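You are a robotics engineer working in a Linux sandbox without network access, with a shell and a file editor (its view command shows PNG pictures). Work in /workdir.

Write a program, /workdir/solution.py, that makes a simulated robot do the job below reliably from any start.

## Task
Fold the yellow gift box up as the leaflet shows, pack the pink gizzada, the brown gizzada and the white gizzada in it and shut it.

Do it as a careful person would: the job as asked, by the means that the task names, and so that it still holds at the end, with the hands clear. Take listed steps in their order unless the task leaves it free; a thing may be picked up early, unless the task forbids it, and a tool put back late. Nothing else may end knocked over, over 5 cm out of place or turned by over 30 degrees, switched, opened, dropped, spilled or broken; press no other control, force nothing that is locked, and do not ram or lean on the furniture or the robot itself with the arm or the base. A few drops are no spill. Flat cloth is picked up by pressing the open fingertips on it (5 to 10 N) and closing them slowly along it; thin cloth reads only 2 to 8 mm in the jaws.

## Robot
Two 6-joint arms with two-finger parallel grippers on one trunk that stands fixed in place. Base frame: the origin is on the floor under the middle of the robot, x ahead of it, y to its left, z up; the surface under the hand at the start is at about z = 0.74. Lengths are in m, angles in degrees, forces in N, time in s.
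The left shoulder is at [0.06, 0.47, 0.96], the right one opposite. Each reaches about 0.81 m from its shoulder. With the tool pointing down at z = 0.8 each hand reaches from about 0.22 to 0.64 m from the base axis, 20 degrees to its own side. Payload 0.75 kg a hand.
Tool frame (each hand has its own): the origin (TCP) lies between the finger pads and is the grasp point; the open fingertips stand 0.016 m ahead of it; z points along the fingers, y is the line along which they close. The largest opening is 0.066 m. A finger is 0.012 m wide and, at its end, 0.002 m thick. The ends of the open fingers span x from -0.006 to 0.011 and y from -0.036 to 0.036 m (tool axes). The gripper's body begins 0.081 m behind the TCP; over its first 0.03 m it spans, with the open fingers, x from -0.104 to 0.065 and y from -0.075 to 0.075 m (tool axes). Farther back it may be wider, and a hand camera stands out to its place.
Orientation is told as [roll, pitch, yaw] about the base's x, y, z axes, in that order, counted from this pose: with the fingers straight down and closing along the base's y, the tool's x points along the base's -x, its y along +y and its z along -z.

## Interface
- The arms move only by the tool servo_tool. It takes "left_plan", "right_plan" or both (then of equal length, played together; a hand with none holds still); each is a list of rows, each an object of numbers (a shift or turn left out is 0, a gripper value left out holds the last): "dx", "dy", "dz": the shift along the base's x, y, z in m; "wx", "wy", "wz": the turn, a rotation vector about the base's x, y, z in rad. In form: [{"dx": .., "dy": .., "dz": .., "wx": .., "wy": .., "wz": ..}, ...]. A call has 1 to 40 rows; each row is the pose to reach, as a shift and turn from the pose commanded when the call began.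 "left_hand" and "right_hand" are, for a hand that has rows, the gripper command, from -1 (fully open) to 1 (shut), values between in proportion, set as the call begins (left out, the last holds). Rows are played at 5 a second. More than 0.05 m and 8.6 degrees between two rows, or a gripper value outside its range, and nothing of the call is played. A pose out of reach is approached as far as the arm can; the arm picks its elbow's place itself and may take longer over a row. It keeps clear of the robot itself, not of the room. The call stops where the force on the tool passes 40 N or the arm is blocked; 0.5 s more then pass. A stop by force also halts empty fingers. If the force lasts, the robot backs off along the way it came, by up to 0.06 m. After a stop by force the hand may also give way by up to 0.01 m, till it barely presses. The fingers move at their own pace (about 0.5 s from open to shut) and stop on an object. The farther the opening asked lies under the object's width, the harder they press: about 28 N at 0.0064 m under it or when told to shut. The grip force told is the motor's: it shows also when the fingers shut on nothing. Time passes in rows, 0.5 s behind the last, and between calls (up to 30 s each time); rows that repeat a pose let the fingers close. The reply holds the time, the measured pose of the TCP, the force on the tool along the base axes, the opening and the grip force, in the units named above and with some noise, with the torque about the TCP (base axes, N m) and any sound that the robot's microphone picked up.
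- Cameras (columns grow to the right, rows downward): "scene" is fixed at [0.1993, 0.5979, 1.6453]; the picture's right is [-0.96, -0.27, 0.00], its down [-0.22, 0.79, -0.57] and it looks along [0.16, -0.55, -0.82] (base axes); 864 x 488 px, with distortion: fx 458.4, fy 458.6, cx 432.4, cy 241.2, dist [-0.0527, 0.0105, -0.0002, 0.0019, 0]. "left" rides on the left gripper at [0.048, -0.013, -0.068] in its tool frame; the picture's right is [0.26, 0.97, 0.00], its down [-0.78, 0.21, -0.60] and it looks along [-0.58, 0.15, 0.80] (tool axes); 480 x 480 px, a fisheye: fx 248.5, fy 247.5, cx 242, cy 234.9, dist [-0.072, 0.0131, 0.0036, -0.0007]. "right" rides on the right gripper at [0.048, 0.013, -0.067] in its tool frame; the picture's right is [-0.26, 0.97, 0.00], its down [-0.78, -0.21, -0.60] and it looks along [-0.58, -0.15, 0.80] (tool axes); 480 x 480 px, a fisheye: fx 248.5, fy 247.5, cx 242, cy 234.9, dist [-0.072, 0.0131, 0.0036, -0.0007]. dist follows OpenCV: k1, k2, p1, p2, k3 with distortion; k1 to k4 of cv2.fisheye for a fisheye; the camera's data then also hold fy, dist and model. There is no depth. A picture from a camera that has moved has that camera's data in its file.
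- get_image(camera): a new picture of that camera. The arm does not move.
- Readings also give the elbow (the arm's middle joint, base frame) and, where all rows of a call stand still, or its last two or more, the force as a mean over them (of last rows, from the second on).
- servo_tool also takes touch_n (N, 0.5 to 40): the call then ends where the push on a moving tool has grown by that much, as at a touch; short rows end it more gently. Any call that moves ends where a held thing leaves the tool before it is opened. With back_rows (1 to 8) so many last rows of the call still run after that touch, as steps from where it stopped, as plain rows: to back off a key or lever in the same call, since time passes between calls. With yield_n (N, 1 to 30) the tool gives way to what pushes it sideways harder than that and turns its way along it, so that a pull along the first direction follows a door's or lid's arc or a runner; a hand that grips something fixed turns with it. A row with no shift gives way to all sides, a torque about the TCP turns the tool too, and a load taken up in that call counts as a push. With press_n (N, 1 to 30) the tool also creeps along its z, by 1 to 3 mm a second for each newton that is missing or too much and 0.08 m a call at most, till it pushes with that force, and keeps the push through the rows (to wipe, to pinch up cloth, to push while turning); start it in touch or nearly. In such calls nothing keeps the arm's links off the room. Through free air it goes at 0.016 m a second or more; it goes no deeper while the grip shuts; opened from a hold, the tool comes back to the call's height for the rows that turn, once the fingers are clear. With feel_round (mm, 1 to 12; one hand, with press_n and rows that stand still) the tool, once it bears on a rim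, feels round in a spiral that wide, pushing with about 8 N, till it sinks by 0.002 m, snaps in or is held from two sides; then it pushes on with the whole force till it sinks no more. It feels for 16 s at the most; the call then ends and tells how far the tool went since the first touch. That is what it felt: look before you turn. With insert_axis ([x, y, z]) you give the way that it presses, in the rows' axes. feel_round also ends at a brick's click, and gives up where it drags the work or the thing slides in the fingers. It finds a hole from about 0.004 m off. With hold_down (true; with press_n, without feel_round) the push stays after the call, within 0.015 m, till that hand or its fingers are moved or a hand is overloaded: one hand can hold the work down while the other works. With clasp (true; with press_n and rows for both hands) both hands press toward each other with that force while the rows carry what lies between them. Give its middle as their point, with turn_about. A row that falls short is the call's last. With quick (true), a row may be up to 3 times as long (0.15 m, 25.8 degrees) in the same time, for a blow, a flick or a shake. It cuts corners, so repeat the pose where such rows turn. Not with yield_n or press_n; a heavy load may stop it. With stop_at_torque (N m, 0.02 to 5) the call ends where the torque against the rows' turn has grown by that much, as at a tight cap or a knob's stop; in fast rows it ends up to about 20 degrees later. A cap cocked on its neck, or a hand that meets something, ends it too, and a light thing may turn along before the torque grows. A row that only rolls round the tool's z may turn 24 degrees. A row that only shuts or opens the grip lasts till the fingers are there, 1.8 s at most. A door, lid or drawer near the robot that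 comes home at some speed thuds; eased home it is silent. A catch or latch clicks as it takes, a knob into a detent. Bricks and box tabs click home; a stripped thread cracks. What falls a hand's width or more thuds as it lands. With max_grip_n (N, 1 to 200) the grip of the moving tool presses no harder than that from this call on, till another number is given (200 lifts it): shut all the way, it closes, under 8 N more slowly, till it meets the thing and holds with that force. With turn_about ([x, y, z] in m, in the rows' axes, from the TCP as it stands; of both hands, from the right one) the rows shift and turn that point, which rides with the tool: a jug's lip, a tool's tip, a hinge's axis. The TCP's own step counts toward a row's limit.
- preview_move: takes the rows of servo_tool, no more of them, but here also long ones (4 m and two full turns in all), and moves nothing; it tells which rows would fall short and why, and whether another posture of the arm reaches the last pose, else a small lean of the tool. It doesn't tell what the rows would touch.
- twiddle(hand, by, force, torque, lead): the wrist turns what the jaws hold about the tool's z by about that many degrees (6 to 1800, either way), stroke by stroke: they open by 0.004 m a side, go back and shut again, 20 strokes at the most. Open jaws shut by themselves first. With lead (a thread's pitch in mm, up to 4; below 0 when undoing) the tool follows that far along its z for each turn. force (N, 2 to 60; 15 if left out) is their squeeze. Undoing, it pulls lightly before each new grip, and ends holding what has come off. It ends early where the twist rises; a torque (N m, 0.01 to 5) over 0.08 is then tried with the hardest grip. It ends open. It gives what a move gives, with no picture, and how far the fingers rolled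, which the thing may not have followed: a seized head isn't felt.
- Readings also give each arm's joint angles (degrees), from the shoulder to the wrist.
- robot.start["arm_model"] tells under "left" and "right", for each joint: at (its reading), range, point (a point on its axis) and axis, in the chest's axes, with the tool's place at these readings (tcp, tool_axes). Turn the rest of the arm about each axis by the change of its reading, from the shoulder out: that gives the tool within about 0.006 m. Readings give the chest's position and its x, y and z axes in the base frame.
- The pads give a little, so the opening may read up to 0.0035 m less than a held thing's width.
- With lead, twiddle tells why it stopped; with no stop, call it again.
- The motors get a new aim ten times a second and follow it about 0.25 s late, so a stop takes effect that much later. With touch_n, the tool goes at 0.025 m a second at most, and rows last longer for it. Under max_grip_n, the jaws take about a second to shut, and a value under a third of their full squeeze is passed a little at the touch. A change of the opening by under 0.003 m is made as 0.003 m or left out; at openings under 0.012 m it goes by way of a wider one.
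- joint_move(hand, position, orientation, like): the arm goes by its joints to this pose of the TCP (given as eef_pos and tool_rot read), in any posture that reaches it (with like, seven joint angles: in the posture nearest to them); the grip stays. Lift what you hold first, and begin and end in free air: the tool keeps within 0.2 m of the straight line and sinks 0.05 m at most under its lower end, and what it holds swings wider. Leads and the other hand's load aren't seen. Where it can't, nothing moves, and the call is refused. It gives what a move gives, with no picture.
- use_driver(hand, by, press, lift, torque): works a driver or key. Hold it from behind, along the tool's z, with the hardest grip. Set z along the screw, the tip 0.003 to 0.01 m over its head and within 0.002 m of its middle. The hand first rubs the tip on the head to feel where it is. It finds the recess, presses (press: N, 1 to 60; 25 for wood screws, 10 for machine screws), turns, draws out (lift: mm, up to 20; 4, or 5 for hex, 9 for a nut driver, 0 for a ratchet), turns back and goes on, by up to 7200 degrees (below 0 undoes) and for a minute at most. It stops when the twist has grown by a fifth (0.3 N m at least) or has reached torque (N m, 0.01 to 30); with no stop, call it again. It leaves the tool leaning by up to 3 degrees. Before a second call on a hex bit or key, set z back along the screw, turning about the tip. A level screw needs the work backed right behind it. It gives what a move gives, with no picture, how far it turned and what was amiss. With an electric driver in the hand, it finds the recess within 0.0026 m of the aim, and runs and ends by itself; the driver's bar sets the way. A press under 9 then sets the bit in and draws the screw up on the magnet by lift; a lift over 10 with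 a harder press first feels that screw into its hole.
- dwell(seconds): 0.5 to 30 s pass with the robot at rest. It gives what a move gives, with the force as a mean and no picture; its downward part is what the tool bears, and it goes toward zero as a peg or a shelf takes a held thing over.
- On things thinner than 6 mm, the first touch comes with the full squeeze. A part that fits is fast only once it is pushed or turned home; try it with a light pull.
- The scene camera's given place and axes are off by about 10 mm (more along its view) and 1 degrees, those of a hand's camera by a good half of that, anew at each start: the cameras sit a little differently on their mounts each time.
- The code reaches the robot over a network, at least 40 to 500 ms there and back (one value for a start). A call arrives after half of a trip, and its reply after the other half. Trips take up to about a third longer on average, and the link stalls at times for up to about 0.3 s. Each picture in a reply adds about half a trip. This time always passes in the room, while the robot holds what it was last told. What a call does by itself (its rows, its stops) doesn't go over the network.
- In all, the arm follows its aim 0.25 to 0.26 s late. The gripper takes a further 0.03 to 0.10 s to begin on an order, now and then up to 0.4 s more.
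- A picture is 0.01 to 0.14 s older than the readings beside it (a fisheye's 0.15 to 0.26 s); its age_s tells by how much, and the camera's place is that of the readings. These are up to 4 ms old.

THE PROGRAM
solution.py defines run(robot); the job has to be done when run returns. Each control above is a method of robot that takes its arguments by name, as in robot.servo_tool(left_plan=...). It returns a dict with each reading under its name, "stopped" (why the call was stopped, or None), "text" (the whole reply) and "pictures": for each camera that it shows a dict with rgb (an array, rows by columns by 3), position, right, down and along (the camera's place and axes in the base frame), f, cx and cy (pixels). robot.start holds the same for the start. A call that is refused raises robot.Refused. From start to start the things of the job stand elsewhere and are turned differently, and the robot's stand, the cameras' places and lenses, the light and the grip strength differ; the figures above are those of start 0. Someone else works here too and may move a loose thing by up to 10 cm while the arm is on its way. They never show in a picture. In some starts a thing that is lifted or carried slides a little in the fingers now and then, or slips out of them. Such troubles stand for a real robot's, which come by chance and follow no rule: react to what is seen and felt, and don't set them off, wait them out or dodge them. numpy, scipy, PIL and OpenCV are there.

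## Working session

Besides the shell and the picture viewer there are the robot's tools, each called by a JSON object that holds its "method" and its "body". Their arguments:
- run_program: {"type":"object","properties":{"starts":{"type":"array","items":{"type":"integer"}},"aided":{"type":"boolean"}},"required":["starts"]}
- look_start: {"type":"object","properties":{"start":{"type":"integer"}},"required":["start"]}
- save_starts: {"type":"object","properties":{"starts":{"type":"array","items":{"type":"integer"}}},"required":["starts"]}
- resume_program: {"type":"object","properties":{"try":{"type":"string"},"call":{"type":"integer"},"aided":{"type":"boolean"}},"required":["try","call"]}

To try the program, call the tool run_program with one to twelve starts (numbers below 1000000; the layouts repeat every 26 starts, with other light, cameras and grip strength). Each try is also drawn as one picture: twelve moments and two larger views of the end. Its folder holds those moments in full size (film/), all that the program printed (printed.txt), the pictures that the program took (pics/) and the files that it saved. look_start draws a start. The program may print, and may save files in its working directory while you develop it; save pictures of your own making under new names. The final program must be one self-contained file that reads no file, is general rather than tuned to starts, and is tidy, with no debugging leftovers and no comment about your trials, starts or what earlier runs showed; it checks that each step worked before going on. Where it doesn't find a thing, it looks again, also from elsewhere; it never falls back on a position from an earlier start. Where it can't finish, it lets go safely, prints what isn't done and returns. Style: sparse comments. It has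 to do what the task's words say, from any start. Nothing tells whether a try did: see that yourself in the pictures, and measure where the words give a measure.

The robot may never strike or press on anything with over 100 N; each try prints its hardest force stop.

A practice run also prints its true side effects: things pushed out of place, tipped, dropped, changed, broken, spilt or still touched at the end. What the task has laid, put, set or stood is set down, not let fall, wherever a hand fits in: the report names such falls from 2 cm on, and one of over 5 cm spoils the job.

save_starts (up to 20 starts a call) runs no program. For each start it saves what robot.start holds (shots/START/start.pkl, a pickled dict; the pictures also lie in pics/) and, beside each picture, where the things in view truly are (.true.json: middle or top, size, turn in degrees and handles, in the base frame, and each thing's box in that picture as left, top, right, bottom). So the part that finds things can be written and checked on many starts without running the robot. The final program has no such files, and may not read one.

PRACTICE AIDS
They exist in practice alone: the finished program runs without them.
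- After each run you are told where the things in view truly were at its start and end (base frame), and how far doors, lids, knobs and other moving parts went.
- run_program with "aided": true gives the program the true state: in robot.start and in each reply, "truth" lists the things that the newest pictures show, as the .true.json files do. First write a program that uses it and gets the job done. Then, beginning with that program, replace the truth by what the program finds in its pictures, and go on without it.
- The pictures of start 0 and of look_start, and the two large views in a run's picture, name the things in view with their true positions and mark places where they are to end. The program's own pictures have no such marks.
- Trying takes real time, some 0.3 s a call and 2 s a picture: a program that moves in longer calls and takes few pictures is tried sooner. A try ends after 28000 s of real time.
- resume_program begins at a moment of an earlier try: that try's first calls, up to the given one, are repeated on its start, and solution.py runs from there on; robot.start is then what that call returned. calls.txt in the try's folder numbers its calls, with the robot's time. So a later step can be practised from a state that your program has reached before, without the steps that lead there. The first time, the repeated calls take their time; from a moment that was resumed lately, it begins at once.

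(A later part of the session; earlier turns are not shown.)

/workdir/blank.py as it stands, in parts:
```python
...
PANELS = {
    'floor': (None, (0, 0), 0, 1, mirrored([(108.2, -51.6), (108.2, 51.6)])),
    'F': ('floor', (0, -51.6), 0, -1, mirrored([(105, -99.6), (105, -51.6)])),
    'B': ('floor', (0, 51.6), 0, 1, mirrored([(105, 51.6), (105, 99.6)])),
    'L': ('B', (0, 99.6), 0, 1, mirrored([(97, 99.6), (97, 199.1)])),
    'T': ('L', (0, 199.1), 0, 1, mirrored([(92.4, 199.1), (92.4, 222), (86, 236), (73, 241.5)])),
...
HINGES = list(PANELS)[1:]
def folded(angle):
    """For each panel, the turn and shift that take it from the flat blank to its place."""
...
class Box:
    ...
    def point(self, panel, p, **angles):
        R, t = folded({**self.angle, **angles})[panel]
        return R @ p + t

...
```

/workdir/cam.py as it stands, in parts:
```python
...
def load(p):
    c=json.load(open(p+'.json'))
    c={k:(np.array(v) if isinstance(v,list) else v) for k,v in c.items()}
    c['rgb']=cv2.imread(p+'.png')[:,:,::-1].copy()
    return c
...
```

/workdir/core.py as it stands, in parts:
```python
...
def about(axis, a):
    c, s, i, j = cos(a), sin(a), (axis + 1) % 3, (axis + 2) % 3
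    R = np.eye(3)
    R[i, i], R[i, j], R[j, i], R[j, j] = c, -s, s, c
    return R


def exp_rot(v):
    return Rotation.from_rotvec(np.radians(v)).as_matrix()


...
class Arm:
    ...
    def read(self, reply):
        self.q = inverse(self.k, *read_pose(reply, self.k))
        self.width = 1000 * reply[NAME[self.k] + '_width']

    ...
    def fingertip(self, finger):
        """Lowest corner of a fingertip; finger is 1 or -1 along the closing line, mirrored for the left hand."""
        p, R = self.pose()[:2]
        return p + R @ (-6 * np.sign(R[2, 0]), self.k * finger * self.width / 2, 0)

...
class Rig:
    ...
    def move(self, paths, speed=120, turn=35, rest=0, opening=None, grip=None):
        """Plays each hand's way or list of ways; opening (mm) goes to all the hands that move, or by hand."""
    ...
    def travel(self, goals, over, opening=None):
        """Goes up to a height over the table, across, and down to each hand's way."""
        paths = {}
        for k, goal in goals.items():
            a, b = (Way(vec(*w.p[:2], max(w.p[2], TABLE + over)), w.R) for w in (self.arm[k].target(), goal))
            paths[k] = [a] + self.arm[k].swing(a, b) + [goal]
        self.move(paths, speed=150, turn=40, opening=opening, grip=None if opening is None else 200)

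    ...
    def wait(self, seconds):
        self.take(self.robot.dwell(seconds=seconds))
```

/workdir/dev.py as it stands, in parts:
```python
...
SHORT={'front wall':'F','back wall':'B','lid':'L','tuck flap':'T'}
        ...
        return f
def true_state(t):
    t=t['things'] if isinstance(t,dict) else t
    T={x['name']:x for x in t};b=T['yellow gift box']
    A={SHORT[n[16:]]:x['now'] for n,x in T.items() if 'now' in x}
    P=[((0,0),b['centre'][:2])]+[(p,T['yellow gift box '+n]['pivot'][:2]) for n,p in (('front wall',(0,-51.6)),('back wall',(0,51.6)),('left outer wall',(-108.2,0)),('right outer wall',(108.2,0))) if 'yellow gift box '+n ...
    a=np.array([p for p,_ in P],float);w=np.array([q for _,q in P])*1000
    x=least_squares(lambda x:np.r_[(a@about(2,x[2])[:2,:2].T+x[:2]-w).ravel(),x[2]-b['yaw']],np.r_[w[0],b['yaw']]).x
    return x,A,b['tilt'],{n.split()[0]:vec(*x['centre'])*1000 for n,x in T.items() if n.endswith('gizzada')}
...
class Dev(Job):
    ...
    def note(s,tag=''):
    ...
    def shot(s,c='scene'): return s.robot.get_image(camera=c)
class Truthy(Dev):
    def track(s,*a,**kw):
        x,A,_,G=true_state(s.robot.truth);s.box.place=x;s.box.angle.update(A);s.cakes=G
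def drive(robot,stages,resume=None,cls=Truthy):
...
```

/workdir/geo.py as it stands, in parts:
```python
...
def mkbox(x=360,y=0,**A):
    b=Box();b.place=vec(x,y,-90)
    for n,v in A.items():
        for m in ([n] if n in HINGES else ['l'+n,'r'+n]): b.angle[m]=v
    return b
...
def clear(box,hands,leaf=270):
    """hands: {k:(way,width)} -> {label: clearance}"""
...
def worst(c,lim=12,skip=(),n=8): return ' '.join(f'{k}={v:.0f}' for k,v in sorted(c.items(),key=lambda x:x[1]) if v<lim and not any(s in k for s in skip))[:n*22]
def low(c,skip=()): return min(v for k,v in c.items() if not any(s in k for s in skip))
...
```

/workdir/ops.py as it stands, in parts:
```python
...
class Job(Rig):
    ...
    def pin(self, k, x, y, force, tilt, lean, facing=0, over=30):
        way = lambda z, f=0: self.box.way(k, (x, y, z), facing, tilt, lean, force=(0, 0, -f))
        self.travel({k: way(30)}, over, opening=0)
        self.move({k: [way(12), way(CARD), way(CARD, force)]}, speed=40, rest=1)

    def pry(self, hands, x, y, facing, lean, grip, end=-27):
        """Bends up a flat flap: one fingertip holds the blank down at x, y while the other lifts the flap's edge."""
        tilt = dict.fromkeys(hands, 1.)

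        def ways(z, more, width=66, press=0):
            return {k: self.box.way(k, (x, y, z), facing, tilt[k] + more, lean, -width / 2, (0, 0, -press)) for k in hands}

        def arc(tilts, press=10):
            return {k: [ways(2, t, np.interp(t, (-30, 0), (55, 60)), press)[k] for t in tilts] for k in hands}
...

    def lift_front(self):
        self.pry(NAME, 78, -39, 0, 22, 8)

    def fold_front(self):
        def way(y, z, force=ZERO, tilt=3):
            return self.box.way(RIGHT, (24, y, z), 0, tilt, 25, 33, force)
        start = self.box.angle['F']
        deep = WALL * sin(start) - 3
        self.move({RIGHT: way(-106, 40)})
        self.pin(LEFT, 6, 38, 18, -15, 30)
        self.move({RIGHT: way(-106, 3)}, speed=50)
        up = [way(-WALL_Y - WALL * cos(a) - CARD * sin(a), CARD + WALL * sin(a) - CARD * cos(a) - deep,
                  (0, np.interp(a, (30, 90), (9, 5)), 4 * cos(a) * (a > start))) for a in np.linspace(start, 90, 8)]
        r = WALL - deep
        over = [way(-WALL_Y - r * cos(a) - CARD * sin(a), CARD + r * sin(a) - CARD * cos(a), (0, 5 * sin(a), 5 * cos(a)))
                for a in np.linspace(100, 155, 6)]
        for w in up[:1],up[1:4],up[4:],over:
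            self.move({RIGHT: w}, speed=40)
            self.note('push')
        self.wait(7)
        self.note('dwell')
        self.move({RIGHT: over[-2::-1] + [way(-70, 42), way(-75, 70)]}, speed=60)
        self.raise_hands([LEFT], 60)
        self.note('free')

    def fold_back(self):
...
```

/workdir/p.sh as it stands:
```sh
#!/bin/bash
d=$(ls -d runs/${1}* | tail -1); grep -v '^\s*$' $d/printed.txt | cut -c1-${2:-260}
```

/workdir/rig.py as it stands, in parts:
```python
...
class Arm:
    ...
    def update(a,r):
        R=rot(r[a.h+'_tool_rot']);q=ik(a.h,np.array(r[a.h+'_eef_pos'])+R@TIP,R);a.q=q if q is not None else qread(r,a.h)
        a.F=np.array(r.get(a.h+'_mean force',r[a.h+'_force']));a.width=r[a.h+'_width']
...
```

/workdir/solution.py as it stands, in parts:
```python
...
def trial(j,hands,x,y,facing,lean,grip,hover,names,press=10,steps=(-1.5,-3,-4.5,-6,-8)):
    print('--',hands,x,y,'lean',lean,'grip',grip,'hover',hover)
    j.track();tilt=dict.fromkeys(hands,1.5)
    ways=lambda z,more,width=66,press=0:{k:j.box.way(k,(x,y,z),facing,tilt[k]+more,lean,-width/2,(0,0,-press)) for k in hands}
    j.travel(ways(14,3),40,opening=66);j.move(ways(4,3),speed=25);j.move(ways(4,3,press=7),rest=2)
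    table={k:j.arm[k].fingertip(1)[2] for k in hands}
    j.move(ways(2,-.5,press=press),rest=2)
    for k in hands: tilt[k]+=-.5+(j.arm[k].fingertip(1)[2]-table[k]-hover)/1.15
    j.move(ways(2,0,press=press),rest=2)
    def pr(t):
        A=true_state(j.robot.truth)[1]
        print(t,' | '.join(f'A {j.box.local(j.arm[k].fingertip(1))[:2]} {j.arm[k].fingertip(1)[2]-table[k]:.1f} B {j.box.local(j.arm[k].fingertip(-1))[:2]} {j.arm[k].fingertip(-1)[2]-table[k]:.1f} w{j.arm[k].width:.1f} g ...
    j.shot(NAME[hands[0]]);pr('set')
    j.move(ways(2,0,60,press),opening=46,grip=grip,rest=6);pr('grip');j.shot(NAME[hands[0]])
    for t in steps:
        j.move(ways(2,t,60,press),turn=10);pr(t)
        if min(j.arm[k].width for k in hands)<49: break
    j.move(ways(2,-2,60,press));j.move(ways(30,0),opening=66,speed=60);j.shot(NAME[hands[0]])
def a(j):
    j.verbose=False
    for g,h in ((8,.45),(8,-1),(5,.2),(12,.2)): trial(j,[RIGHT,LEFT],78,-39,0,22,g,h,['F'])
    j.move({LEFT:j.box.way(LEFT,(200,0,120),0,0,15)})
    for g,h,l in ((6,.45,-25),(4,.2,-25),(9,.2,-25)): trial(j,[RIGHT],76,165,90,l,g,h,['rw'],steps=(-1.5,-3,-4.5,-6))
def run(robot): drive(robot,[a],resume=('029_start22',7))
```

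```bash
cd /workdir && python3 -c "
import cv2
a=cv2.imread('shots/0/pics/000_scene.png')[55:290,180:375]
import numpy as np
src=np.float32([[189,187],[294,64],[364,157],[294,279]])
im=cv2.imread('shots/0/pics/000_scene.png')
M=cv2.getPerspectiveTransform(src,np.float32([[0,0],[1000,0],[1000,700],[0,700]]))
cv2.imwrite('m.png',cv2.warpPerspective(im,M,(1000,700),flags=cv2.INTER_CUBIC))
"; ls runs/027_start22 runs/027_start22/film; cat shots/22/pics/000_scene.true.json | python3 -c "
import json,sys
d=json.load(sys.stdin)
for k,v in d.items():
    if k!='things': print(k,str(v)[:400])
for t in d['things']: print(str(t)[:330])
"
```

```text
runs/027_start22:
calls.txt
film
film.png
hist.pkl
pics
printed.txt
solution.py

runs/027_start22/film:
00_0s.png
01_5s.png
02_11s.png
03_19s.png
04_24s.png
05_29s.png
06_45s.png
07_52s.png
08_58s.png
09_64s.png
10_70s.png
11_71s.png
time_s 0.0
{'name': 'yellow gift box', 'centre': [0.337, -0.035, 0.741], 'size': [0.216, 0.103, 0.003], 'yaw': -88.0, 'tilt': 0, 'foot_top_z': [0.74, 0.743], 'box': [420, 191, 495, 279]}
{'name': 'pink gizzada', 'centre': [0.285, 0.345, 0.749], 'size': [0.052, 0.052, 0.018], 'yaw': -114.0, 'tilt': 0, 'foot_top_z': [0.74, 0.758], 'box': [416, 398, 451, 434]}
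{'name': 'yellow gift box inside', 'top': [0.341, -0.035, 0.743], 'size': [0.172, 0.076], 'yaw': -88.0}
{'name': 'brown gizzada', 'centre': [0.434, 0.212, 0.749], 'size': [0.052, 0.052, 0.018], 'yaw': -131.0, 'tilt': 0, 'foot_top_z': [0.74, 0.758], 'box': [354, 306, 386, 335]}
{'name': 'white gizzada', 'centre': [0.42, -0.29, 0.749], 'size': [0.052, 0.052, 0.018], 'yaw': 139.0, 'tilt': 0, 'foot_top_z': [0.74, 0.758]}
{'name': 'yellow gift box right outer wall', 'centre': [0.341, -0.167, 0.741], 'moves': 'turns', 'axis': [-1.0, -0.04, 0.0], 'pivot': [0.341, -0.143, 0.741], 'now': -0.0, 'shut_open': [90.0, 0.0], 'box': [446, 175, 497, 198]}
{'name': 'yellow gift box right front ear', 'centre': [0.267, -0.165, 0.741], 'handles': [[0.272, -0.182, 0.741]], 'moves': 'turns', 'axis': [-1.0, -0.04, 0.0], 'pivot': [0.264, -0.143, 0.741], 'now': -0.0, 'shut_open': [90.0, 0.0], 'box': [496, 194, 502, 200]}
{'name': 'yellow gift box right wall top', 'centre': [0.342, -0.195, 0.741], 'moves': 'turns', 'axis': [-1.0, -0.04, 0.0], 'pivot': [0.342, -0.191, 0.741], 'now': 0.0, 'shut_open': [90.0, 0.0], 'box': [452, 174, 480, 180]}
{'name': 'yellow gift box left inner wall', 'centre': [0.33, 0.151, 0.741], 'handles': [[0.329, 0.167, 0.741]], 'moves': 'turns', 'axis': [1.0, 0.04, 0.0], 'pivot': [0.33, 0.128, 0.741], 'now': 0.0, 'shut_open': [90.0, 0.0], 'box': [410, 293, 468, 325]}
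{'name': 'yellow gift box right inner wall', 'centre': [0.343, -0.221, 0.741], 'handles': [[0.344, -0.237, 0.741]], 'moves': 'turns', 'axis': [-1.0, -0.04, 0.0], 'pivot': [0.343, -0.198, 0.741], 'now': 0.0, 'shut_open': [90.0, 0.0], 'box': [453, 161, 477, 178]}
{'name': 'yellow gift box left wall top', 'centre': [0.331, 0.125, 0.741], 'moves': 'turns', 'axis': [1.0, 0.04, 0.0], 'pivot': [0.331, 0.121, 0.741], 'now': 0.0, 'shut_open': [90.0, 0.0], 'box': [415, 290, 469, 303]}
{'name': 'yellow gift box right back ear', 'centre': [0.415, -0.159, 0.741], 'handles': [[0.412, -0.177, 0.741]], 'moves': 'turns', 'axis': [-1.0, -0.04, 0.0], 'pivot': [0.417, -0.137, 0.741], 'now': 0.0, 'shut_open': [90.0, 0.0], 'box': [425, 174, 449, 191]}
{'name': 'yellow gift box front wall', 'centre': [0.261, -0.038, 0.741], 'moves': 'turns', 'axis': [-0.04, 1.0, 0.0], 'pivot': [0.285, -0.037, 0.741], 'now': 0.0, 'shut_open': [90.0, 0.0], 'box': [476, 199, 508, 283]}
{'name': 'yellow gift box left back ear', 'centre': [0.406, 0.095, 0.741], 'handles': [[0.401, 0.112, 0.741]], 'moves': 'turns', 'axis': [1.0, 0.04, 0.0], 'pivot': [0.409, 0.073, 0.741], 'now': 0.0, 'shut_open': [90.0, 0.0], 'box': [395, 264, 420, 288]}
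{'name': 'yellow gift box left outer wall', 'centre': [0.332, 0.098, 0.741], 'moves': 'turns', 'axis': [1.0, 0.04, 0.0], 'pivot': [0.333, 0.073, 0.741], 'now': -0.0, 'shut_open': [90.0, 0.0], 'box': [414, 269, 476, 301]}
{'name': 'yellow gift box back wall', 'centre': [0.412, -0.032, 0.741], 'moves': 'turns', 'axis': [0.04, -1.0, 0.0], 'pivot': [0.388, -0.033, 0.741], 'now': -0.0, 'shut_open': [90.0, 0.0], 'box': [396, 188, 445, 268]}
```

View /workdir/m.png

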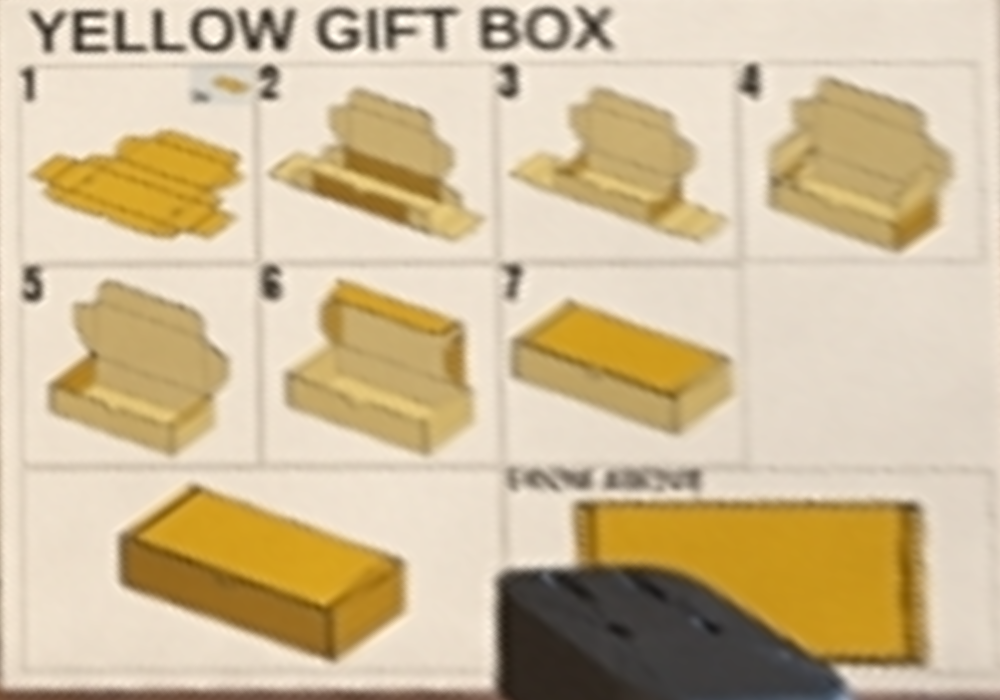

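```bash
cd /workdir && python3 - <<'E'
s=open('solution.py').read()
i=s.index('def a(j)')
s=s[:i]+'''def a(j):
    j.verbose=False
    trial(j,[RIGHT,LEFT],78,-39,0,22,9,.1,['F'],steps=(-1.5,-4,-8,-11,-14,-17,-20,-24,-28))
    j.move({LEFT:j.box.way(LEFT,(200,0,120),0,0,15)})
    trial(j,[RIGHT],76,165,90,-25,6,.1,['rw'],steps=(-1.5,-4,-8,-11,-14,-17,-20,-24,-28))
    j.note()
def run(robot): drive(robot,[a],resume=('029_start22',7))
'''
s=s.replace("j.shot(NAME[hands[0]]);pr('set')","pr('set')").replace("pr('grip');j.shot(NAME[hands[0]])","pr('grip')").replace("j.move(ways(2,-2,60,press));","j.move(ways(2,-10,60,press));")
open('solution.py','w').write(s)
E
```

```text
(no output)
```

{"method": "resume_program", "body": {"try": "runs/029_start22", "call": 7, "aided": true}}

```text
start 22: the program ran to its end; ended at 54 s after 34 calls; force stops 0; side effects: none; picture: runs/031_start22/film.png
truly, at the start (base frame, m): yellow gift box middle [0.337, -0.035, 0.741], turned -88.0 degrees; pink gizzada middle [0.285, 0.345, 0.749], turned -114.0 degrees; yellow gift box inside top [0.341, -0.035, 0.743], turned -88.0 degrees; brown gizzada middle [0.434, 0.212, 0.749], turned -131.0 degrees; white gizzada middle [0.42, -0.29, 0.749], turned 139.0 degrees; yellow gift box right outer wall middle [0.341, -0.167, 0.741], turned to -0.0 degrees (shut 90.0, open 0.0); yellow gift box right front ear middle [0.267, -0.165, 0.741], turned to -0.0 degrees (shut 90.0, open 0.0); yellow gift box right wall top middle [0.342, -0.195, 0.741], turned to 0.0 degrees (shut 90.0, open 0.0); yellow gift box left inner wall middle [0.33, 0.151, 0.741], turned to 0.0 degrees (shut 90.0, open 0.0); yellow gift box right inner wall middle [0.343, -0.221,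 0.741], turned to 0.0 degrees (shut 90.0, open 0.0); yellow gift box left wall top middle [0.331, 0.125, 0.741], turned to 0.0 degrees (shut 90.0, open 0.0); yellow gift box right back ear middle [0.415, -0.159, 0.741], turned to 0.0 degrees (shut 90.0, open 0.0); yellow gift box front wall middle [0.261, -0.038, 0.741], turned to 0.0 degrees (shut 90.0, open 0.0); yellow gift box left back ear middle [0.406, 0.095, 0.741], turned to 0.0 degrees (shut 90.0, open 0.0); yellow gift box left outer wall middle [0.332, 0.098, 0.741], turned to -0.0 degrees (shut 90.0, open 0.0); yellow gift box back wall middle [0.412, -0.032, 0.741], turned to -0.0 degrees (shut 90.0, open 0.0)
truly, at the end (base frame, m): yellow gift box middle [0.349, -0.034, 0.742], turned -88.0 degrees; pink gizzada middle [0.285, 0.345, 0.749], turned -114.0 degrees; yellow gift box inside top [0.353, -0.033, 0.743], turned -88.0 degrees; brown gizzada middle [0.434, 0.212, 0.749], turned -131.0 degrees; white gizzada middle [0.42, -0.29, 0.749], turned 139.0 degrees; yellow gift box right lid wing middle [0.504, -0.142, 0.746], turned to 14.7 degrees (shut 90.0, open 0.0); yellow gift box right back ear middle [0.428, -0.158, 0.742], turned to 0.0 degrees (shut 90.0, open 0.0); yellow gift box lid middle [0.499, -0.028, 0.741], turned to 0.0 degrees (shut 90.0, open 0.0); yellow gift box tuck flap middle [0.569, -0.026, 0.742], turned to 0.1 degrees (shut 90.0, open 0.0); yellow gift box left inner wall middle [0.343, 0.153, 0.742], turned to -0.0 degrees (shut 90.0, open 0.0); yellow gift box left wall top middle [0.344, 0.126, 0.742], turned to -0.0 degrees (shut 90.0, open 0.0); yellow gift box back wall middle [0.425, -0.031, 0.742], turned to -0.0 degrees (shut 90.0, open 0.0); yellow gift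 box left outer wall middle [0.345, 0.099, 0.742], turned to 0.0 degrees (shut 90.0, open 0.0); yellow gift box left back ear middle [0.419, 0.096, 0.742], turned to 0.0 degrees (shut 90.0, open 0.0); yellow gift box left front ear middle [0.271, 0.091, 0.742], turned to 0.0 degrees (shut 90.0, open 0.0); yellow gift box right outer wall middle [0.354, -0.166, 0.742], turned to 0.3 degrees (shut 90.0, open 0.0)
truly, parts that move: yellow gift box right outer wall turns from 90 (shut) to 0 (open) degrees: -0 at the start, -0 to 0.4 on the way, 0.3 at the end; yellow gift box right front ear turns from 90 (shut) to 0 (open) degrees: -0 at the start, -0 to -0 on the way, 0 at the end; yellow gift box right wall top turns from 90 (shut) to 0 (open) degrees: 0 at the start, 0 to 0 on the way, -0 at the end; yellow gift box left inner wall turns from 90 (shut) to 0 (open) degrees: 0 at the start, 0 to 0 on the way, -0 at the end; yellow gift box right inner wall turns from 90 (shut) to 0 (open) degrees: 0 at the start, 0 to 0 on the way, -0 at the end; yellow gift box left wall top turns from 90 (shut) to 0 (open) degrees: 0 at the start, 0 to 0 on the way, -0 at the end; yellow gift box right back ear turns from 90 (shut) to 0 (open) degrees: 0 at the start, 0 to 0 on the way, 0 at the end; yellow gift box front wall turns from 90 (shut) to 0 (open) degrees: 0 at the start, 0 to 16.1 on the way, 1.2 at the end
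```

```bash
cd /workdir && ./p.sh 031
```

```text
-- [1, -1] 78 -39 lean 22 grip 9 hover 0.1
set A [  79.  -107.7] 0.1 B [ 78.8 -42.1] 2.7 w65.7 g0.1 | A [ -81.2 -105.5] 0.5 B [-82.1 -39.8] 2.5 w65.7 g0.1 [0.0]
grip A [ 79.2 -98.8] 0.6 B [ 79.  -42.6] 2.7 w56.2 g8.4 | A [-81.6 -99.7] 0.4 B [-82.  -40.1] 2.4 w59.7 g7.2 [0.1]
-1.5 A [ 79.5 -98.7] 2.1 B [ 79.4 -42.5] 2.8 w56.2 g8.4 | A [-81.4 -99.8] 1.9 B [-81.8 -40.1] 2.3 w59.7 g7.1 [1.9]
-4 A [ 79.5 -98.7] 4.6 B [ 79.3 -42.5] 2.8 w56.2 g8.1 | A [-81.5 -99.8] 4.7 B [-81.7 -40.2] 2.5 w59.7 g7.0 [4.6]
-8 A [ 79.6 -98. ] 8.3 B [ 79.4 -42.3] 2.6 w55.9 g7.1 | A [-81.6 -99.1] 8.6 B [-81.7 -39.7] 2.3 w59.7 g6.2 [9.2]
-11 A [ 79.5 -97.6] 11.4 B [ 79.4 -42.3] 2.8 w55.9 g7.1 | A [-81.6 -98.4] 11.5 B [-81.7 -39.8] 2.3 w59.3 g9.9 [12.7]
-14 A [ 79.8 -96.6] 14.3 B [ 79.7 -42.3] 2.9 w55.5 g6.3 | A [-81.7 -97.7] 14.4 B [-81.9 -40. ] 2.4 w58.9 g8.3 [16.1]
-17 A [ 79.4 -87.8] 14.8 B [ 79.8 -42.9] 3.1 w46.4 g0.1 | A [-81.2 -86.6] 14.7 B [-81.6 -39.9] 2.4 w48.3 g0.2 [1.2]
-- [1] 76 165 lean -25 grip 6 hover 0.1
set A [142.5 164.8] 0.2 B [ 76.8 164.9] 2.2 w65.7 g0.2 [0.0]
grip A [138.  164.6] 0.5 B [ 78.3 164.9] 2.0 w59.7 g7.1 [0.6]
-1.5 A [138.  164.3] 2.0 B [ 78.3 164.7] 1.9 w59.7 g7.0 [3.0]
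-4 A [138.1 164.5] 4.5 B [ 78.5 164.8] 2.0 w59.7 g6.4 [6.4]
-8 A [137.2 164.3] 8.4 B [ 78.2 164.7] 2.0 w59.3 g5.2 [12.4]
-11 A [136.5 164.4] 11.9 B [ 78.4 164.8] 2.5 w58.9 g4.2 [17.1]
-14 A [135.3 164.3] 15.2 B [ 78.6 164.7] 2.7 w58.1 g5.8 [22.2]
-17 A [134.1 164.4] 17.6 B [ 78.4 164.9] 2.5 w57.8 g4.3 [26.6]
-20 A [132.7 164.2] 20.4 B [ 78.5 164.6] 2.6 w57.0 g5.2 [31.3]
-24 A [130.5 164.2] 24.1 B [ 78.5 164.6] 2.9 w56.2 g5.7 [37.6]
-28 A [127.6 164.5] 27.1 B [ 78.4 164.8] 3.1 w54.7 g5.2 [43.5]
41  | box d[-1.4 -2. ] -0.0 rw=15
== done a call 41 t 53.8
```

```bash
cd /workdir && python3 - <<'E'
s=open('ops.py').read()
i=s.index('    def pry(');j=s.index('    def lift_front')
s=s[:i]+'''    def pry(self, hands, x, y, facing, lean, grip, end=-28):
        """Bends up a flat flap: one fingertip holds the blank down at x, y while the other lifts the flap's edge."""
        level = dict.fromkeys(hands, .8)

        def ways(z, tilt, width=66, press=0):
            return {k: self.box.way(k, (x, y, z), facing, level[k] + tilt, lean, -width / 2, (0, 0, -press)) for k in hands}

        def arc(tilts, press=12):
            return {k: [ways(2, t, np.interp(t, (-30, 0), (55, 59)), press)[k] for t in tilts] for k in hands}

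        self.travel(ways(14, 4), 50, opening=66)
        self.move({k: [ways(5, 4)[k], ways(5, 4, press=7)[k]] for k in hands}, speed=25, rest=2)
        table = {k: self.arm[k].fingertip(1)[2] for k in hands}
        for _ in range(3):
            self.move(ways(2, 0, press=12), rest=2)
            hover = {k: self.arm[k].fingertip(1)[2] - table[k] for k in hands}
            for k in hands:
                level[k] += (hover[k] + .35) / 1.15 if hover[k] > .3 else -1
            print('   hover', {k: round(h, 1) for k, h in hover.items()}, level)
            if min(hover.values()) > .3:
                break
            level.update({k: level[k] - (h + .35) / 1.15 for k, h in hover.items() if h > .3})
        self.move(ways(2, 0, press=12))
        self.move(ways(2, 0, 59, 12), opening=44, grip=grip, rest=5)
        self.note('grip')
        self.move(arc((-1, -2.5)), turn=4)
        self.move(arc(np.linspace(-4, end, 5)), turn=18)
        self.note('lift')
        held = min(self.arm[k].width for k in hands) > 48
        if held:
            self.wait(4)
        self.move(arc((-20, -12), 8), turn=25)
        self.move(ways(35, 0), opening=66, speed=60)
        self.note('free')
        return held

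'''+s[j:]
s=s.replace("self.pry(NAME, 78, -39, 0, 22, 8)","return self.pry(NAME, 78, -39, 0, 22, 13)")
s=s.replace("""        self.move({RIGHT: way(-106, 40)})
        self.pin(LEFT, 6, 38, 18, -15, 30)
        self.move({RIGHT: way(-106, 3)}, speed=50)""","""        self.move({RIGHT: way(-106, 40, x=90)})
        self.pin(LEFT, 6, 38, 18, -15, 30)
        self.move({RIGHT: [way(-106, 30), way(-106, 3)]}, speed=60)""")
s=s.replace("""def way(y, z, force=ZERO, tilt=3):
            return self.box.way(RIGHT, (24, y, z), 0, tilt, 25, 33, force)""","""def way(y, z, force=ZERO, x=24):
            return self.box.way(RIGHT, (x, y, z), 0, 3, 33, 33, force)""")
s=s.replace("np.linspace(100, 155, 6)","np.linspace(100, 156, 6)")
open('ops.py','w').write(s)
E
cat > solution.py <<'E'
import sys; sys.path.insert(0,'/workdir')
from dev import *
def run(robot): drive(robot,['j.lift_front() or j.lift_front(),j.track()','j.fold_front(),j.track()','j.move({LEFT:j.box.way(LEFT,(120,0,120),0,0,15)})','j.pry([RIGHT],76,165,90,-25,6),j.track()','j.fold_back(),j.track()'],resume=('029_start22',7))
E
```

```text
(no output)
```

{"method": "resume_program", "body": {"try": "runs/029_start22", "call": 7, "aided": true}}

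```text
start 22: the program ran to its end; ended at 125 s after 51 calls; force stops 0; side effects: none; picture: runs/032_start22/film.png
truly, at the start (base frame, m): yellow gift box middle [0.337, -0.035, 0.741], turned -88.0 degrees; pink gizzada middle [0.285, 0.345, 0.749], turned -114.0 degrees; yellow gift box inside top [0.341, -0.035, 0.743], turned -88.0 degrees; brown gizzada middle [0.434, 0.212, 0.749], turned -131.0 degrees; white gizzada middle [0.42, -0.29, 0.749], turned 139.0 degrees; yellow gift box right outer wall middle [0.341, -0.167, 0.741], turned to -0.0 degrees (shut 90.0, open 0.0); yellow gift box right front ear middle [0.267, -0.165, 0.741], turned to -0.0 degrees (shut 90.0, open 0.0); yellow gift box right wall top middle [0.342, -0.195, 0.741], turned to 0.0 degrees (shut 90.0, open 0.0); yellow gift box left inner wall middle [0.33, 0.151, 0.741], turned to 0.0 degrees (shut 90.0, open 0.0); yellow gift box right inner wall middle [0.343, -0.221, 0.741], turned to 0.0 degrees (shut 90.0, open 0.0); yellow gift box left wall top middle [0.331, 0.125, 0.741], turned to 0.0 degrees (shut 90.0, open 0.0); yellow gift box right back ear middle [0.415, -0.159, 0.741], turned to 0.0 degrees (shut 90.0, open 0.0); yellow gift box front wall middle [0.261, -0.038, 0.741], turned to 0.0 degrees (shut 90.0, open 0.0); yellow gift box left back ear middle [0.406, 0.095, 0.741], turned to 0.0 degrees (shut 90.0, open 0.0); yellow gift box left outer wall middle [0.332, 0.098, 0.741], turned to -0.0 degrees (shut 90.0, open 0.0); yellow gift box back wall middle [0.412, -0.032, 0.741], turned to -0.0 degrees (shut 90.0, open 0.0)
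truly, at the end (base frame, m): yellow gift box middle [0.338, -0.019, 0.741], turned -80.0 degrees; pink gizzada middle [0.285, 0.345, 0.749], turned -114.0 degrees; yellow gift box inside top [0.342, -0.019, 0.743], turned -80.0 degrees; brown gizzada middle [0.434, 0.212, 0.749], turned -131.0 degrees; white gizzada middle [0.42, -0.29, 0.749], turned 139.0 degrees; yellow gift box right lid wing middle [0.419, -0.121, 0.84], turned to 8.3 degrees (shut 90.0, open 0.0); yellow gift box left lid wing middle [0.383, 0.104, 0.84], turned to 0.0 degrees (shut 90.0, open 0.0); yellow gift box left inner wall middle [0.307, 0.164, 0.742], turned to 0.0 degrees (shut 90.0, open 0.0); yellow gift box right back ear middle [0.414, -0.135, 0.764], turned to -0.4 degrees (shut 90.0, open 0.0); yellow gift box left wall top middle [0.311, 0.138, 0.742], turned to 0.0 degrees (shut 90.0, open 0.0); yellow gift box left back ear middle [0.371, 0.115, 0.764], turned to -1.0 degrees (shut 90.0, open 0.0); yellow gift box right inner wall middle [0.37, -0.203, 0.744], turned to 1.2 degrees (shut 90.0, open 0.0); yellow gift box right wall top middle [0.365, -0.177, 0.742], turned to 1.3 degrees (shut 90.0, open 0.0); yellow gift box left outer wall middle [0.316, 0.111, 0.742], turned to 0.0 degrees (shut 90.0, open 0.0); yellow gift box left front ear middle [0.263, 0.097, 0.764], turned to -0.6 degrees (shut 90.0, open 0.0); yellow gift box right outer wall middle [0.361, -0.15, 0.742], turned to 1.0 degrees (shut 90.0, open 0.0)
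truly, parts that move: yellow gift box right outer wall turns from 90 (shut) to 0 (open) degrees: -0 at the start, -0 to 2.7 on the way, 1 at the end; yellow gift box right front ear turns from 90 (shut) to 0 (open) degrees: -0 at the start, -14 to -0 on the way, -0.6 at the end; yellow gift box right wall top turns from 90 (shut) to 0 (open) degrees: 0 at the start, 0 to 2 on the way, 1.3 at the end; yellow gift box left inner wall turns from 90 (shut) to 0 (open) degrees: 0 at the start, 0 to 0 on the way, 0 at the end; yellow gift box right inner wall turns from 90 (shut) to 0 (open) degrees: 0 at the start, 0 to 1.2 on the way, 1.2 at the end; yellow gift box left wall top turns from 90 (shut) to 0 (open) degrees: 0 at the start, 0 to 0 on the way, 0 at the end; yellow gift box right back ear turns from 90 (shut) to 0 (open) degrees: 0 at the start, -8.9 to 0.2 on the way, -0.4 at the end; yellow gift box front wall turns from 90 (shut) to 0 (open) degrees: 0 at the start, 0 to 141.2 on the way, 82.8 at the end
```

```bash
cd /workdir && ./p.sh 032
```

```text
   hover {-1: np.float64(1.0), 1: np.float64(2.4)} {-1: np.float64(2.0092875432905086), 1: np.float64(3.2181823300641756)}
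12 grip | l [-73 -70   6] e[-1 -2  2] w61 | r [ 76 -73   4] e[ 3 -4  2] w56 | box d[ 0.1 -1.7] -0.3 
14 lift | l [-72 -70  18] e[ 1 -7  2] w49 | r [ 76 -68  17] e[ 4 -5  2] w53 | box d[ 0.1 -1.5] -0.3 F=32
17 free | l [-71 -72  36] e[1 0 0] w65 | r [ 71 -72  35] e[-1  0  0] w66 | box d[-1.   5.7] -0.7 F=10
== done j.lift_front() or j.lift_front(),j.track() call 17 t 29.6
22 push | l [-1 43  6] e[0 4 0] w0 | r [ 20 -64  10] e[1 2 2] w66 | box d[0.  0.6] 0.5 F=10
23 push | l [-1 44  7] e[0 5 1] w0 | r [ 20 -57  34] e[ 1 -1  0] w66 | box d[-0.4  1.4] 0.2 tilt 4 B=4 F=30
24 push | l [-5 53  7] e[-4 14  1] w0 | r [ 15 -25  52] e[-4 -4  1] w66 | box d[-4.4  9.9] -0.1 tilt 3 B=3 F=67
25 push | l [-5 52  7] e[-4 14  1] w0 | r [17 23 36] e[-2  4  7] w66 | box d[-4.4  9.9] -0.1 F=139 lfe=-7 rfe=-7
26 dwell | l [-5 52  7] e[-4 14  1] w0 | r [17 24 34] e[-2  5  6] w66 | box d[-4.4  9.9] -0.1 F=141 lfe=-14 rfe=-14
28 free | l [-3 46 67] e[-2  7  1] w0 | r [ 21 -44  74] e[ 2 -1 -1] w66 | box d[-4.8  8.7] -0.2 F=83
== done j.fold_front(),j.track() call 28 t 55.5
== done j.move({LEFT:j.box.way(LEFT,(120,0,120),0,0,15)}) call 29 t 57.4
   hover {1: np.float64(0.8)} {1: np.float64(1.8224446050065128)}
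34 grip | l [-116   -1  120] e[-1 -1 -1] w0 | r [108 170   3] e[ 3 -1  0] w60 | box d[ 1.  -0.8] 0.0 F=83
36 lift | l [-116   -1  121] e[-1 -1 -1] w0 | r [101 170  17] e[2 0 1] w55 | box d[ 1.  -0.8] 0.0 F=83 rw=44
39 free | l [-115   -1  121] e[-1 -1  0] w0 | r [110 173  39] e[1 2 2] w66 | box d[-2.  -1.8] 0.0 F=83 rw=18
== done j.pry([RIGHT],76,165,90,-25,6),j.track() call 39 t 78.1
44 under | l [7 4 5] e[ 1 -2  1] w0 | r [114 163  15] e[0 0 0] w30 | box d[1.4 0.8] 0.1 F=83 rw=18
45 raised | l [7 4 5] e[ 1 -2  1] w0 | r [113 162  24] e[-1 -1 -2] w30 | box d[1.4 0.8] 0.1 B=2 F=83 rw=27
46 grip | l [7 4 5] e[ 1 -2  1] w0 | r [115 162  27] e[ 3  2 -1] w2 | box d[1.  0.8] 0.7 B=5 F=83 rw=39
47 30 | l [7 4 5] e[ 1 -2  1] w0 | r [117 147  61] e[ 4  3 -4] w2 | box d[1.  0.8] 0.7 B=24 F=83 L=4 rw=29
48 55 | l [7 4 5] e[ 1 -2  1] w0 | r [120 115  92] e[ 5  4 -4] w2 | box d[1.  0.8] 0.7 B=50 F=83 L=5 rw=18
49 80 | l [7 4 5] e[ 1 -2  1] w0 | r [122  73 109] e[ 6  4 -3] w2 | box d[1.  0.8] 0.7 B=77 F=83 L=3 rw=9
51 unpinned | l [-223  -39  109] e[ 2  1 -2] w0 | r [112  58 107] e[ -3 -11  -4] w2 | box d[  0.3 -30.9] 7.0 tilt 1 L=8 rw=12
52 100 | l [-223  -40  109] e[ 1  0 -2] w0 | r [116  28 109] e[ 0 -4 -2] w2 | box d[  0.7 -30.6] 6.7 L=12 rw=9
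53 124 | l [-223  -40  109] e[ 1  0 -2] w0 | r [117 -10  96] e[ 1 -1  1] w2 | box d[ -3.5 -27.3] 8.1 L=10 rw=3
54 148 | l [-223  -40  109] e[ 1  0 -2] w0 | r [117 -36  68] e[1 5 4] w2 | box d[ -7.6 -18.3] 7.0 F=83 L=11 lbe=-2 rbe=-2 rw=-5
55 dwell | l [-224  -40  110] e[ 0  0 -1] w0 | r [117 -37  66] e[1 3 2] w2 | box d[ -7.6 -18.3] 7.0 F=83 L=8 lbe=-9 rbe=-9 rw=-6
58 free | l [-224  -40  110] e[ 0  0 -1] w0 | r [161  51 135] e[ 0 -1  1] w30 | box d[ -8.2 -23.1] 8.6 rw=8
== done j.fold_back(),j.track() call 58 t 124.8
```

View /workdir/runs/032_start22/film.png

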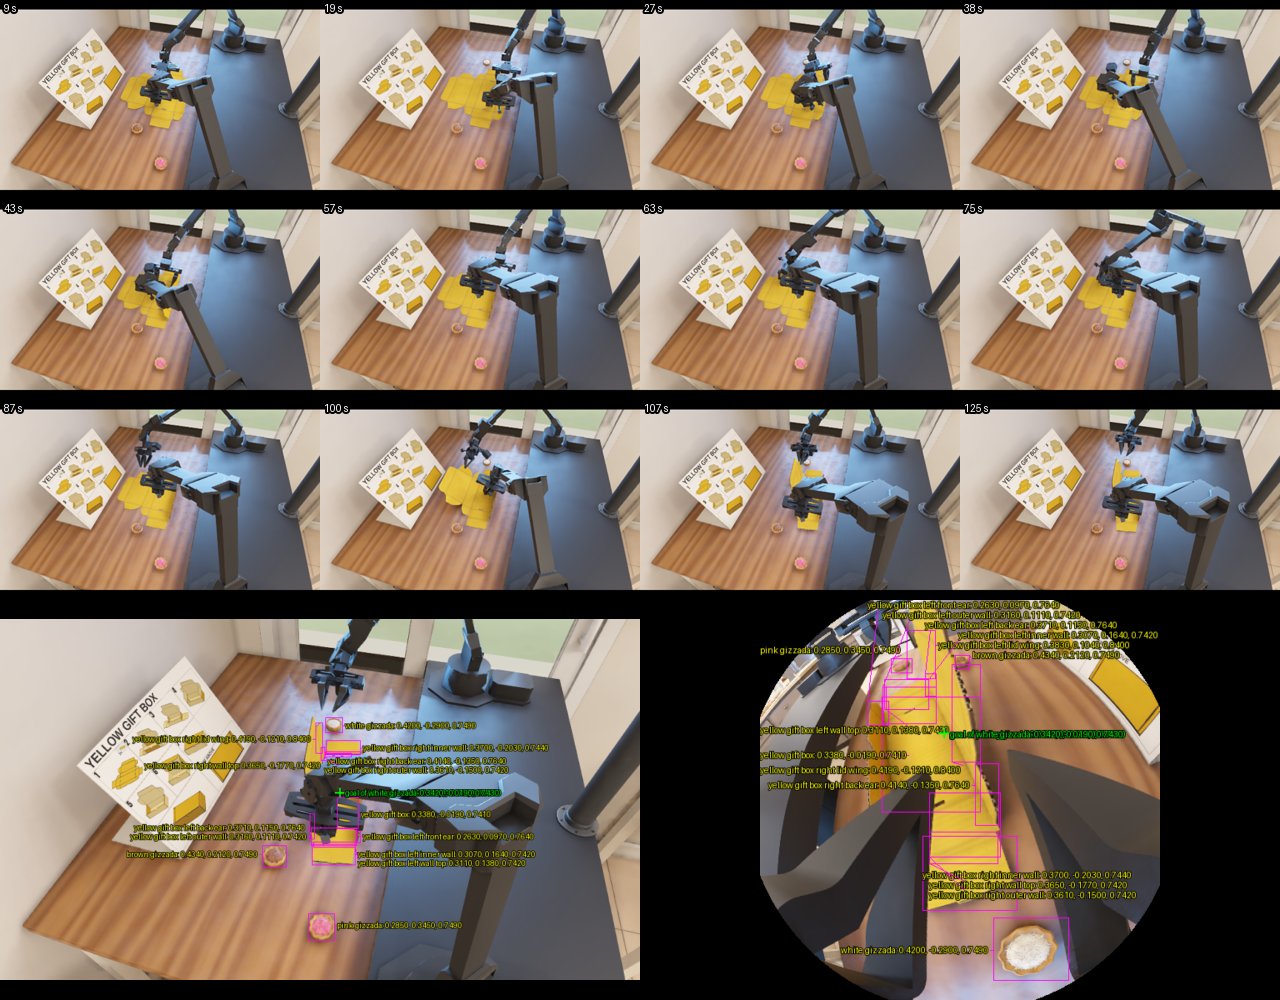

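```bash
cd /workdir && python3 - <<'E'
import json,glob,numpy as np
from dev import *
acc={}
for f in glob.glob('shots/*/pics/000_*.true.json'):
    T={t['name']:t for t in json.load(open(f))['things']}
    if 'yellow gift box' not in T: continue
    b=T['yellow gift box'];R=about(2,b['yaw'])
    for n,t in T.items():
        if 'now' in t:
            for key in('centre','pivot'): acc.setdefault((SHORT[n[16:]],key),[]).append((vec(*t[key])-b['centre'])*1000@R)
for n in HINGES: print(n,np.mean(acc[n,'centre'],0),np.mean(acc[n,'pivot'],0),len(acc[n,'centre']))
E
```

```text
F [  0.  -75.3   0. ] [ -0.1 -51.6   0. ] 57
B [-0.  75.8  0. ] [ 0.1 51.6  0. ] 60
L [  0.6 149.6   0. ] [ 0.4 99.6  0. ] 42
T [  0.8 219.9   0. ] [  0.4 199.1   0. ] 36
lfe [-127.1  -74.     0. ] [-104.9  -76.     0. ] 45
lbe [-126.8   74.3    0. ] [-104.8   76.4    0. ] 57
lw [-113.6  150.9    0. ] [-96.6 148.1   0. ] 48
lo [-132.6    0.2    0. ] [-108.2    0.2    0. ] 63
lt [-159.8    0.3    0. ] [-156.2    0.3    0. ] 66
li [-186.2    0.2    0. ] [-163.1    0.1    0. ] 57
rfe [126.9 -74.3   0. ] [104.9 -76.4   0. ] 63
rbe [127.2  74.    0. ] [105.1  76.1   0. ] 54
rw [114.5 150.4   0. ] [ 97.4 147.7   0. ] 33
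ro [132.5  -0.2   0. ] [108.3  -0.2   0. ] 63
rt [159.9  -0.2   0. ] [156.4  -0.4   0. ] 60
ri [186.5  -0.3   0. ] [163.2  -0.4   0. ] 54
```

```bash
cd /workdir && python3 - <<'E'
s=open('dev.py').read()
i=s.index('def true_state');j=s.index('def fmt')
s=s[:i]+'''REF={'F':((0,-75.5),(0,-51.6)),'B':((0,75.6),(0,51.6)),'L':((0,149.5),(0,99.6)),'T':((0,219.9),(0,199.1))}
for s_,k_ in (('l',-1),('r',1)):
    for n_,c_,p_ in (('fe',(127,-74.1),(105,-76.2)),('be',(127,74.1),(105,76.2)),('w',(114,150.6),(97,148)),('o',(132.5,0),(108.2,0)),('t',(159.8,0),(156.3,0)),('i',(186.3,0),(163.2,0))):
        REF[s_+n_]=((k_*c_[0],c_[1]),(k_*p_[0],p_[1]))
def true_state(t):
    t=t['things'] if isinstance(t,dict) else t
    T={x['name']:x for x in t};b=T['yellow gift box']
    S={SHORT[n[16:]]:x for n,x in T.items() if 'now' in x};A={n:x['now'] for n,x in S.items()}
    miss=set()
    for n in S:
        while (n:=PANELS[n][0])!='floor':
            if n not in A: miss.add(n)
    miss=sorted(miss)
    def f(x):
        F=folded({**dict.fromkeys(HINGES,0),**A,**dict(zip(miss,x[6:]))});R=about(2,x[2])@exp_rot([x[4],x[5],0]);o=vec(x[0],x[1],740+x[3])
        r=[R@(0,0,1.5)+o-1000*vec(*b['centre']),[x[2]-b['yaw']],.3*x[4:6]/(1+10*b['tilt'])*5,x[6:]*.001]
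        for n,v in S.items():
            for key,p in zip(('centre','pivot'),REF[n]): r.append(R@(F[n][0]@vec(*p,1.5)+F[n][1])+o-1000*vec(*v[key]))
        return np.concatenate(r)
    x=least_squares(f,np.r_[1000*vec(*b['centre'][:2]),b['yaw'],0,0,0,np.full(len(miss),45.)]).x
    A.update(zip(miss,x[6:]))
    return x[:3],A,b['tilt'],{n.split()[0]:vec(*x['centre'])*1000 for n,x in T.items() if n.endswith('gizzada')}
'''+s[j:]
open('dev.py','w').write(s)
E
cat > old/g2.py <<'E'
from geo import *
import itertools
b=mkbox(390,0,F=83,B=82,L=3);b.angle['rw']=8
pin=b.way(LEFT,(10,4,3),0,18,25)
print(worst(clear(b,{LEFT:(pin,0)}),20))
for ear,s in (('rfe',-1),('rbe',1)):
  res=[]
  for facing,tilt,lean in [(f,0,l) for f in range(-40,41,20) for l in (35,45,55)]+[(f,t,0) for f in range(50,131,20) for t in (35,45,55,62)]:
    c={}
    for e in (0,45,90,115,145):
        b.angle[ear]=e
        p=b.point(ear,(105+32,s*(51.6+28),-2))
        w=b.way(RIGHT,p,facing,tilt,lean,corner=False)
        for k,v in clear(b,{LEFT:(pin,0),RIGHT:(w,0)},leaf=245).items():
            if k[0]=='L' and '/R.' not in k: continue
            if '.f' in k and k.endswith(ear): k+=str(e);v+=14
            c[k]=min(v,c.get(k,1e9))
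    res.append((low(c),facing,tilt,lean,worst(c,20,n=4)))
  b.angle[ear]=0
  for r in sorted(res)[::-1][:7]: print(ear,r[1:])
E
export PYTHONPATH=.:$PYTHONPATH; time python3 old/g2.py
```

```text
L.f-/floor=-0 L.f+/floor=0 L.rail/L=8 L.rail/F=12 L.f-/F=15 L.cam/F=19 L.cam/lfe=19 L.rail/lw=19 L.joint5=20
rfe (0, 0, 45, 'R.f+/F=6 R.rail/rw=7 R.f-/rfe0=9 R.f-/rfe45=11 R.f+/rfe145=12 R.f-/rfe90=13 R.f+/rfe90=1')
rfe (0, 0, 35, 'R.rail/rw=6 R.f+/F=7 R.f-/rfe0=10 R.f-/rfe45=10 R.f+/rfe145=11 R.f+/rfe115=12 R.f-/rfe90')
rfe (0, 0, 55, 'R.f+/F=6 R.f-/rfe0=9 R.f-/rfe45=12 R.rail/rw=12 R.f+/rfe145=13 R.f+/rfe115=13 R.f+/rfe90')
rfe (110, 62, 0, 'R.rail/ri=6 R.cam/rw=7 R.rail/table=8 R.f+/rfe0=9 R.f-/rfe0=9 R.f-/rfe45=10 R.cam/rbe=11')
rfe (90, 35, 0, 'R.f+/F=5 R.f-/F=7 R.f+/rfe0=9 R.f-/rfe145=10 R.f-/rfe45=10 R.f-/rfe0=10 R.f+/rfe145=12 R')
rfe (90, 45, 0, 'R.f+/F=4 R.f-/F=6 R.f+/rfe0=9 R.f-/rfe0=10 R.f-/rfe45=11 R.f-/rfe145=11 R.f+/rfe145=12 R')
rfe (90, 62, 0, 'R.f-/F=4 R.f+/F=5 R.rail/ri=6 R.rail/table=8 R.f+/rfe0=9 R.f-/rfe0=10 R.f-/rfe145=12 R.f')
rbe (-40, 0, 45, 'R.f+/rbe45=9 R.f-/rbe0=10 R.f+/rbe0=11 R.cam/rfe=11 R.joint5=11 R.joint6=12 R.f+/rbe90=1')
rbe (50, 45, 0, 'R.f+/rbe45=9 R.f+/rbe0=10 R.f-/rbe45=10 R.f-/rbe0=10 R.f-/rbe90=12 R.joint5=12 R.f+/B=13')
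rbe (-20, 0, 55, 'R.f-/rw=9 R.f+/rbe0=11 R.f-/rbe0=11 R.rail/rw=11 R.f+/rbe45=11 R.f+/rbe90=13 R.f-/rbe145')
rbe (70, 55, 0, 'R.f-/rw=6 R.f+/rbe0=9 R.f-/rbe45=10 R.f-/rbe0=10 R.f+/rbe45=11 R.f-/rbe145=13 R.f-/L=13 ')
rbe (70, 62, 0, 'R.rail/ri=6 R.f-/rw=7 R.rail/table=8 R.f+/rbe0=9 R.f-/rbe0=9 R.f-/rbe45=10 R.f+/rbe45=11')
rbe (70, 45, 0, 'R.f-/rw=5 R.f+/rbe0=9 R.f+/rw=10 R.f-/rbe0=10 R.f-/rbe45=10 R.f+/rbe45=10 R.f-/L=10 R.ra')
rbe (50, 55, 0, 'R.rail/rfe=4 R.joint4=4 R.f+/rfe=9 R.f+/rbe45=9 R.f+/rbe0=9 R.f-/rbe45=10 R.f-/rbe0=10 R')
real	0m6.838s
user	0m5.954s
sys	0m0.151s
```

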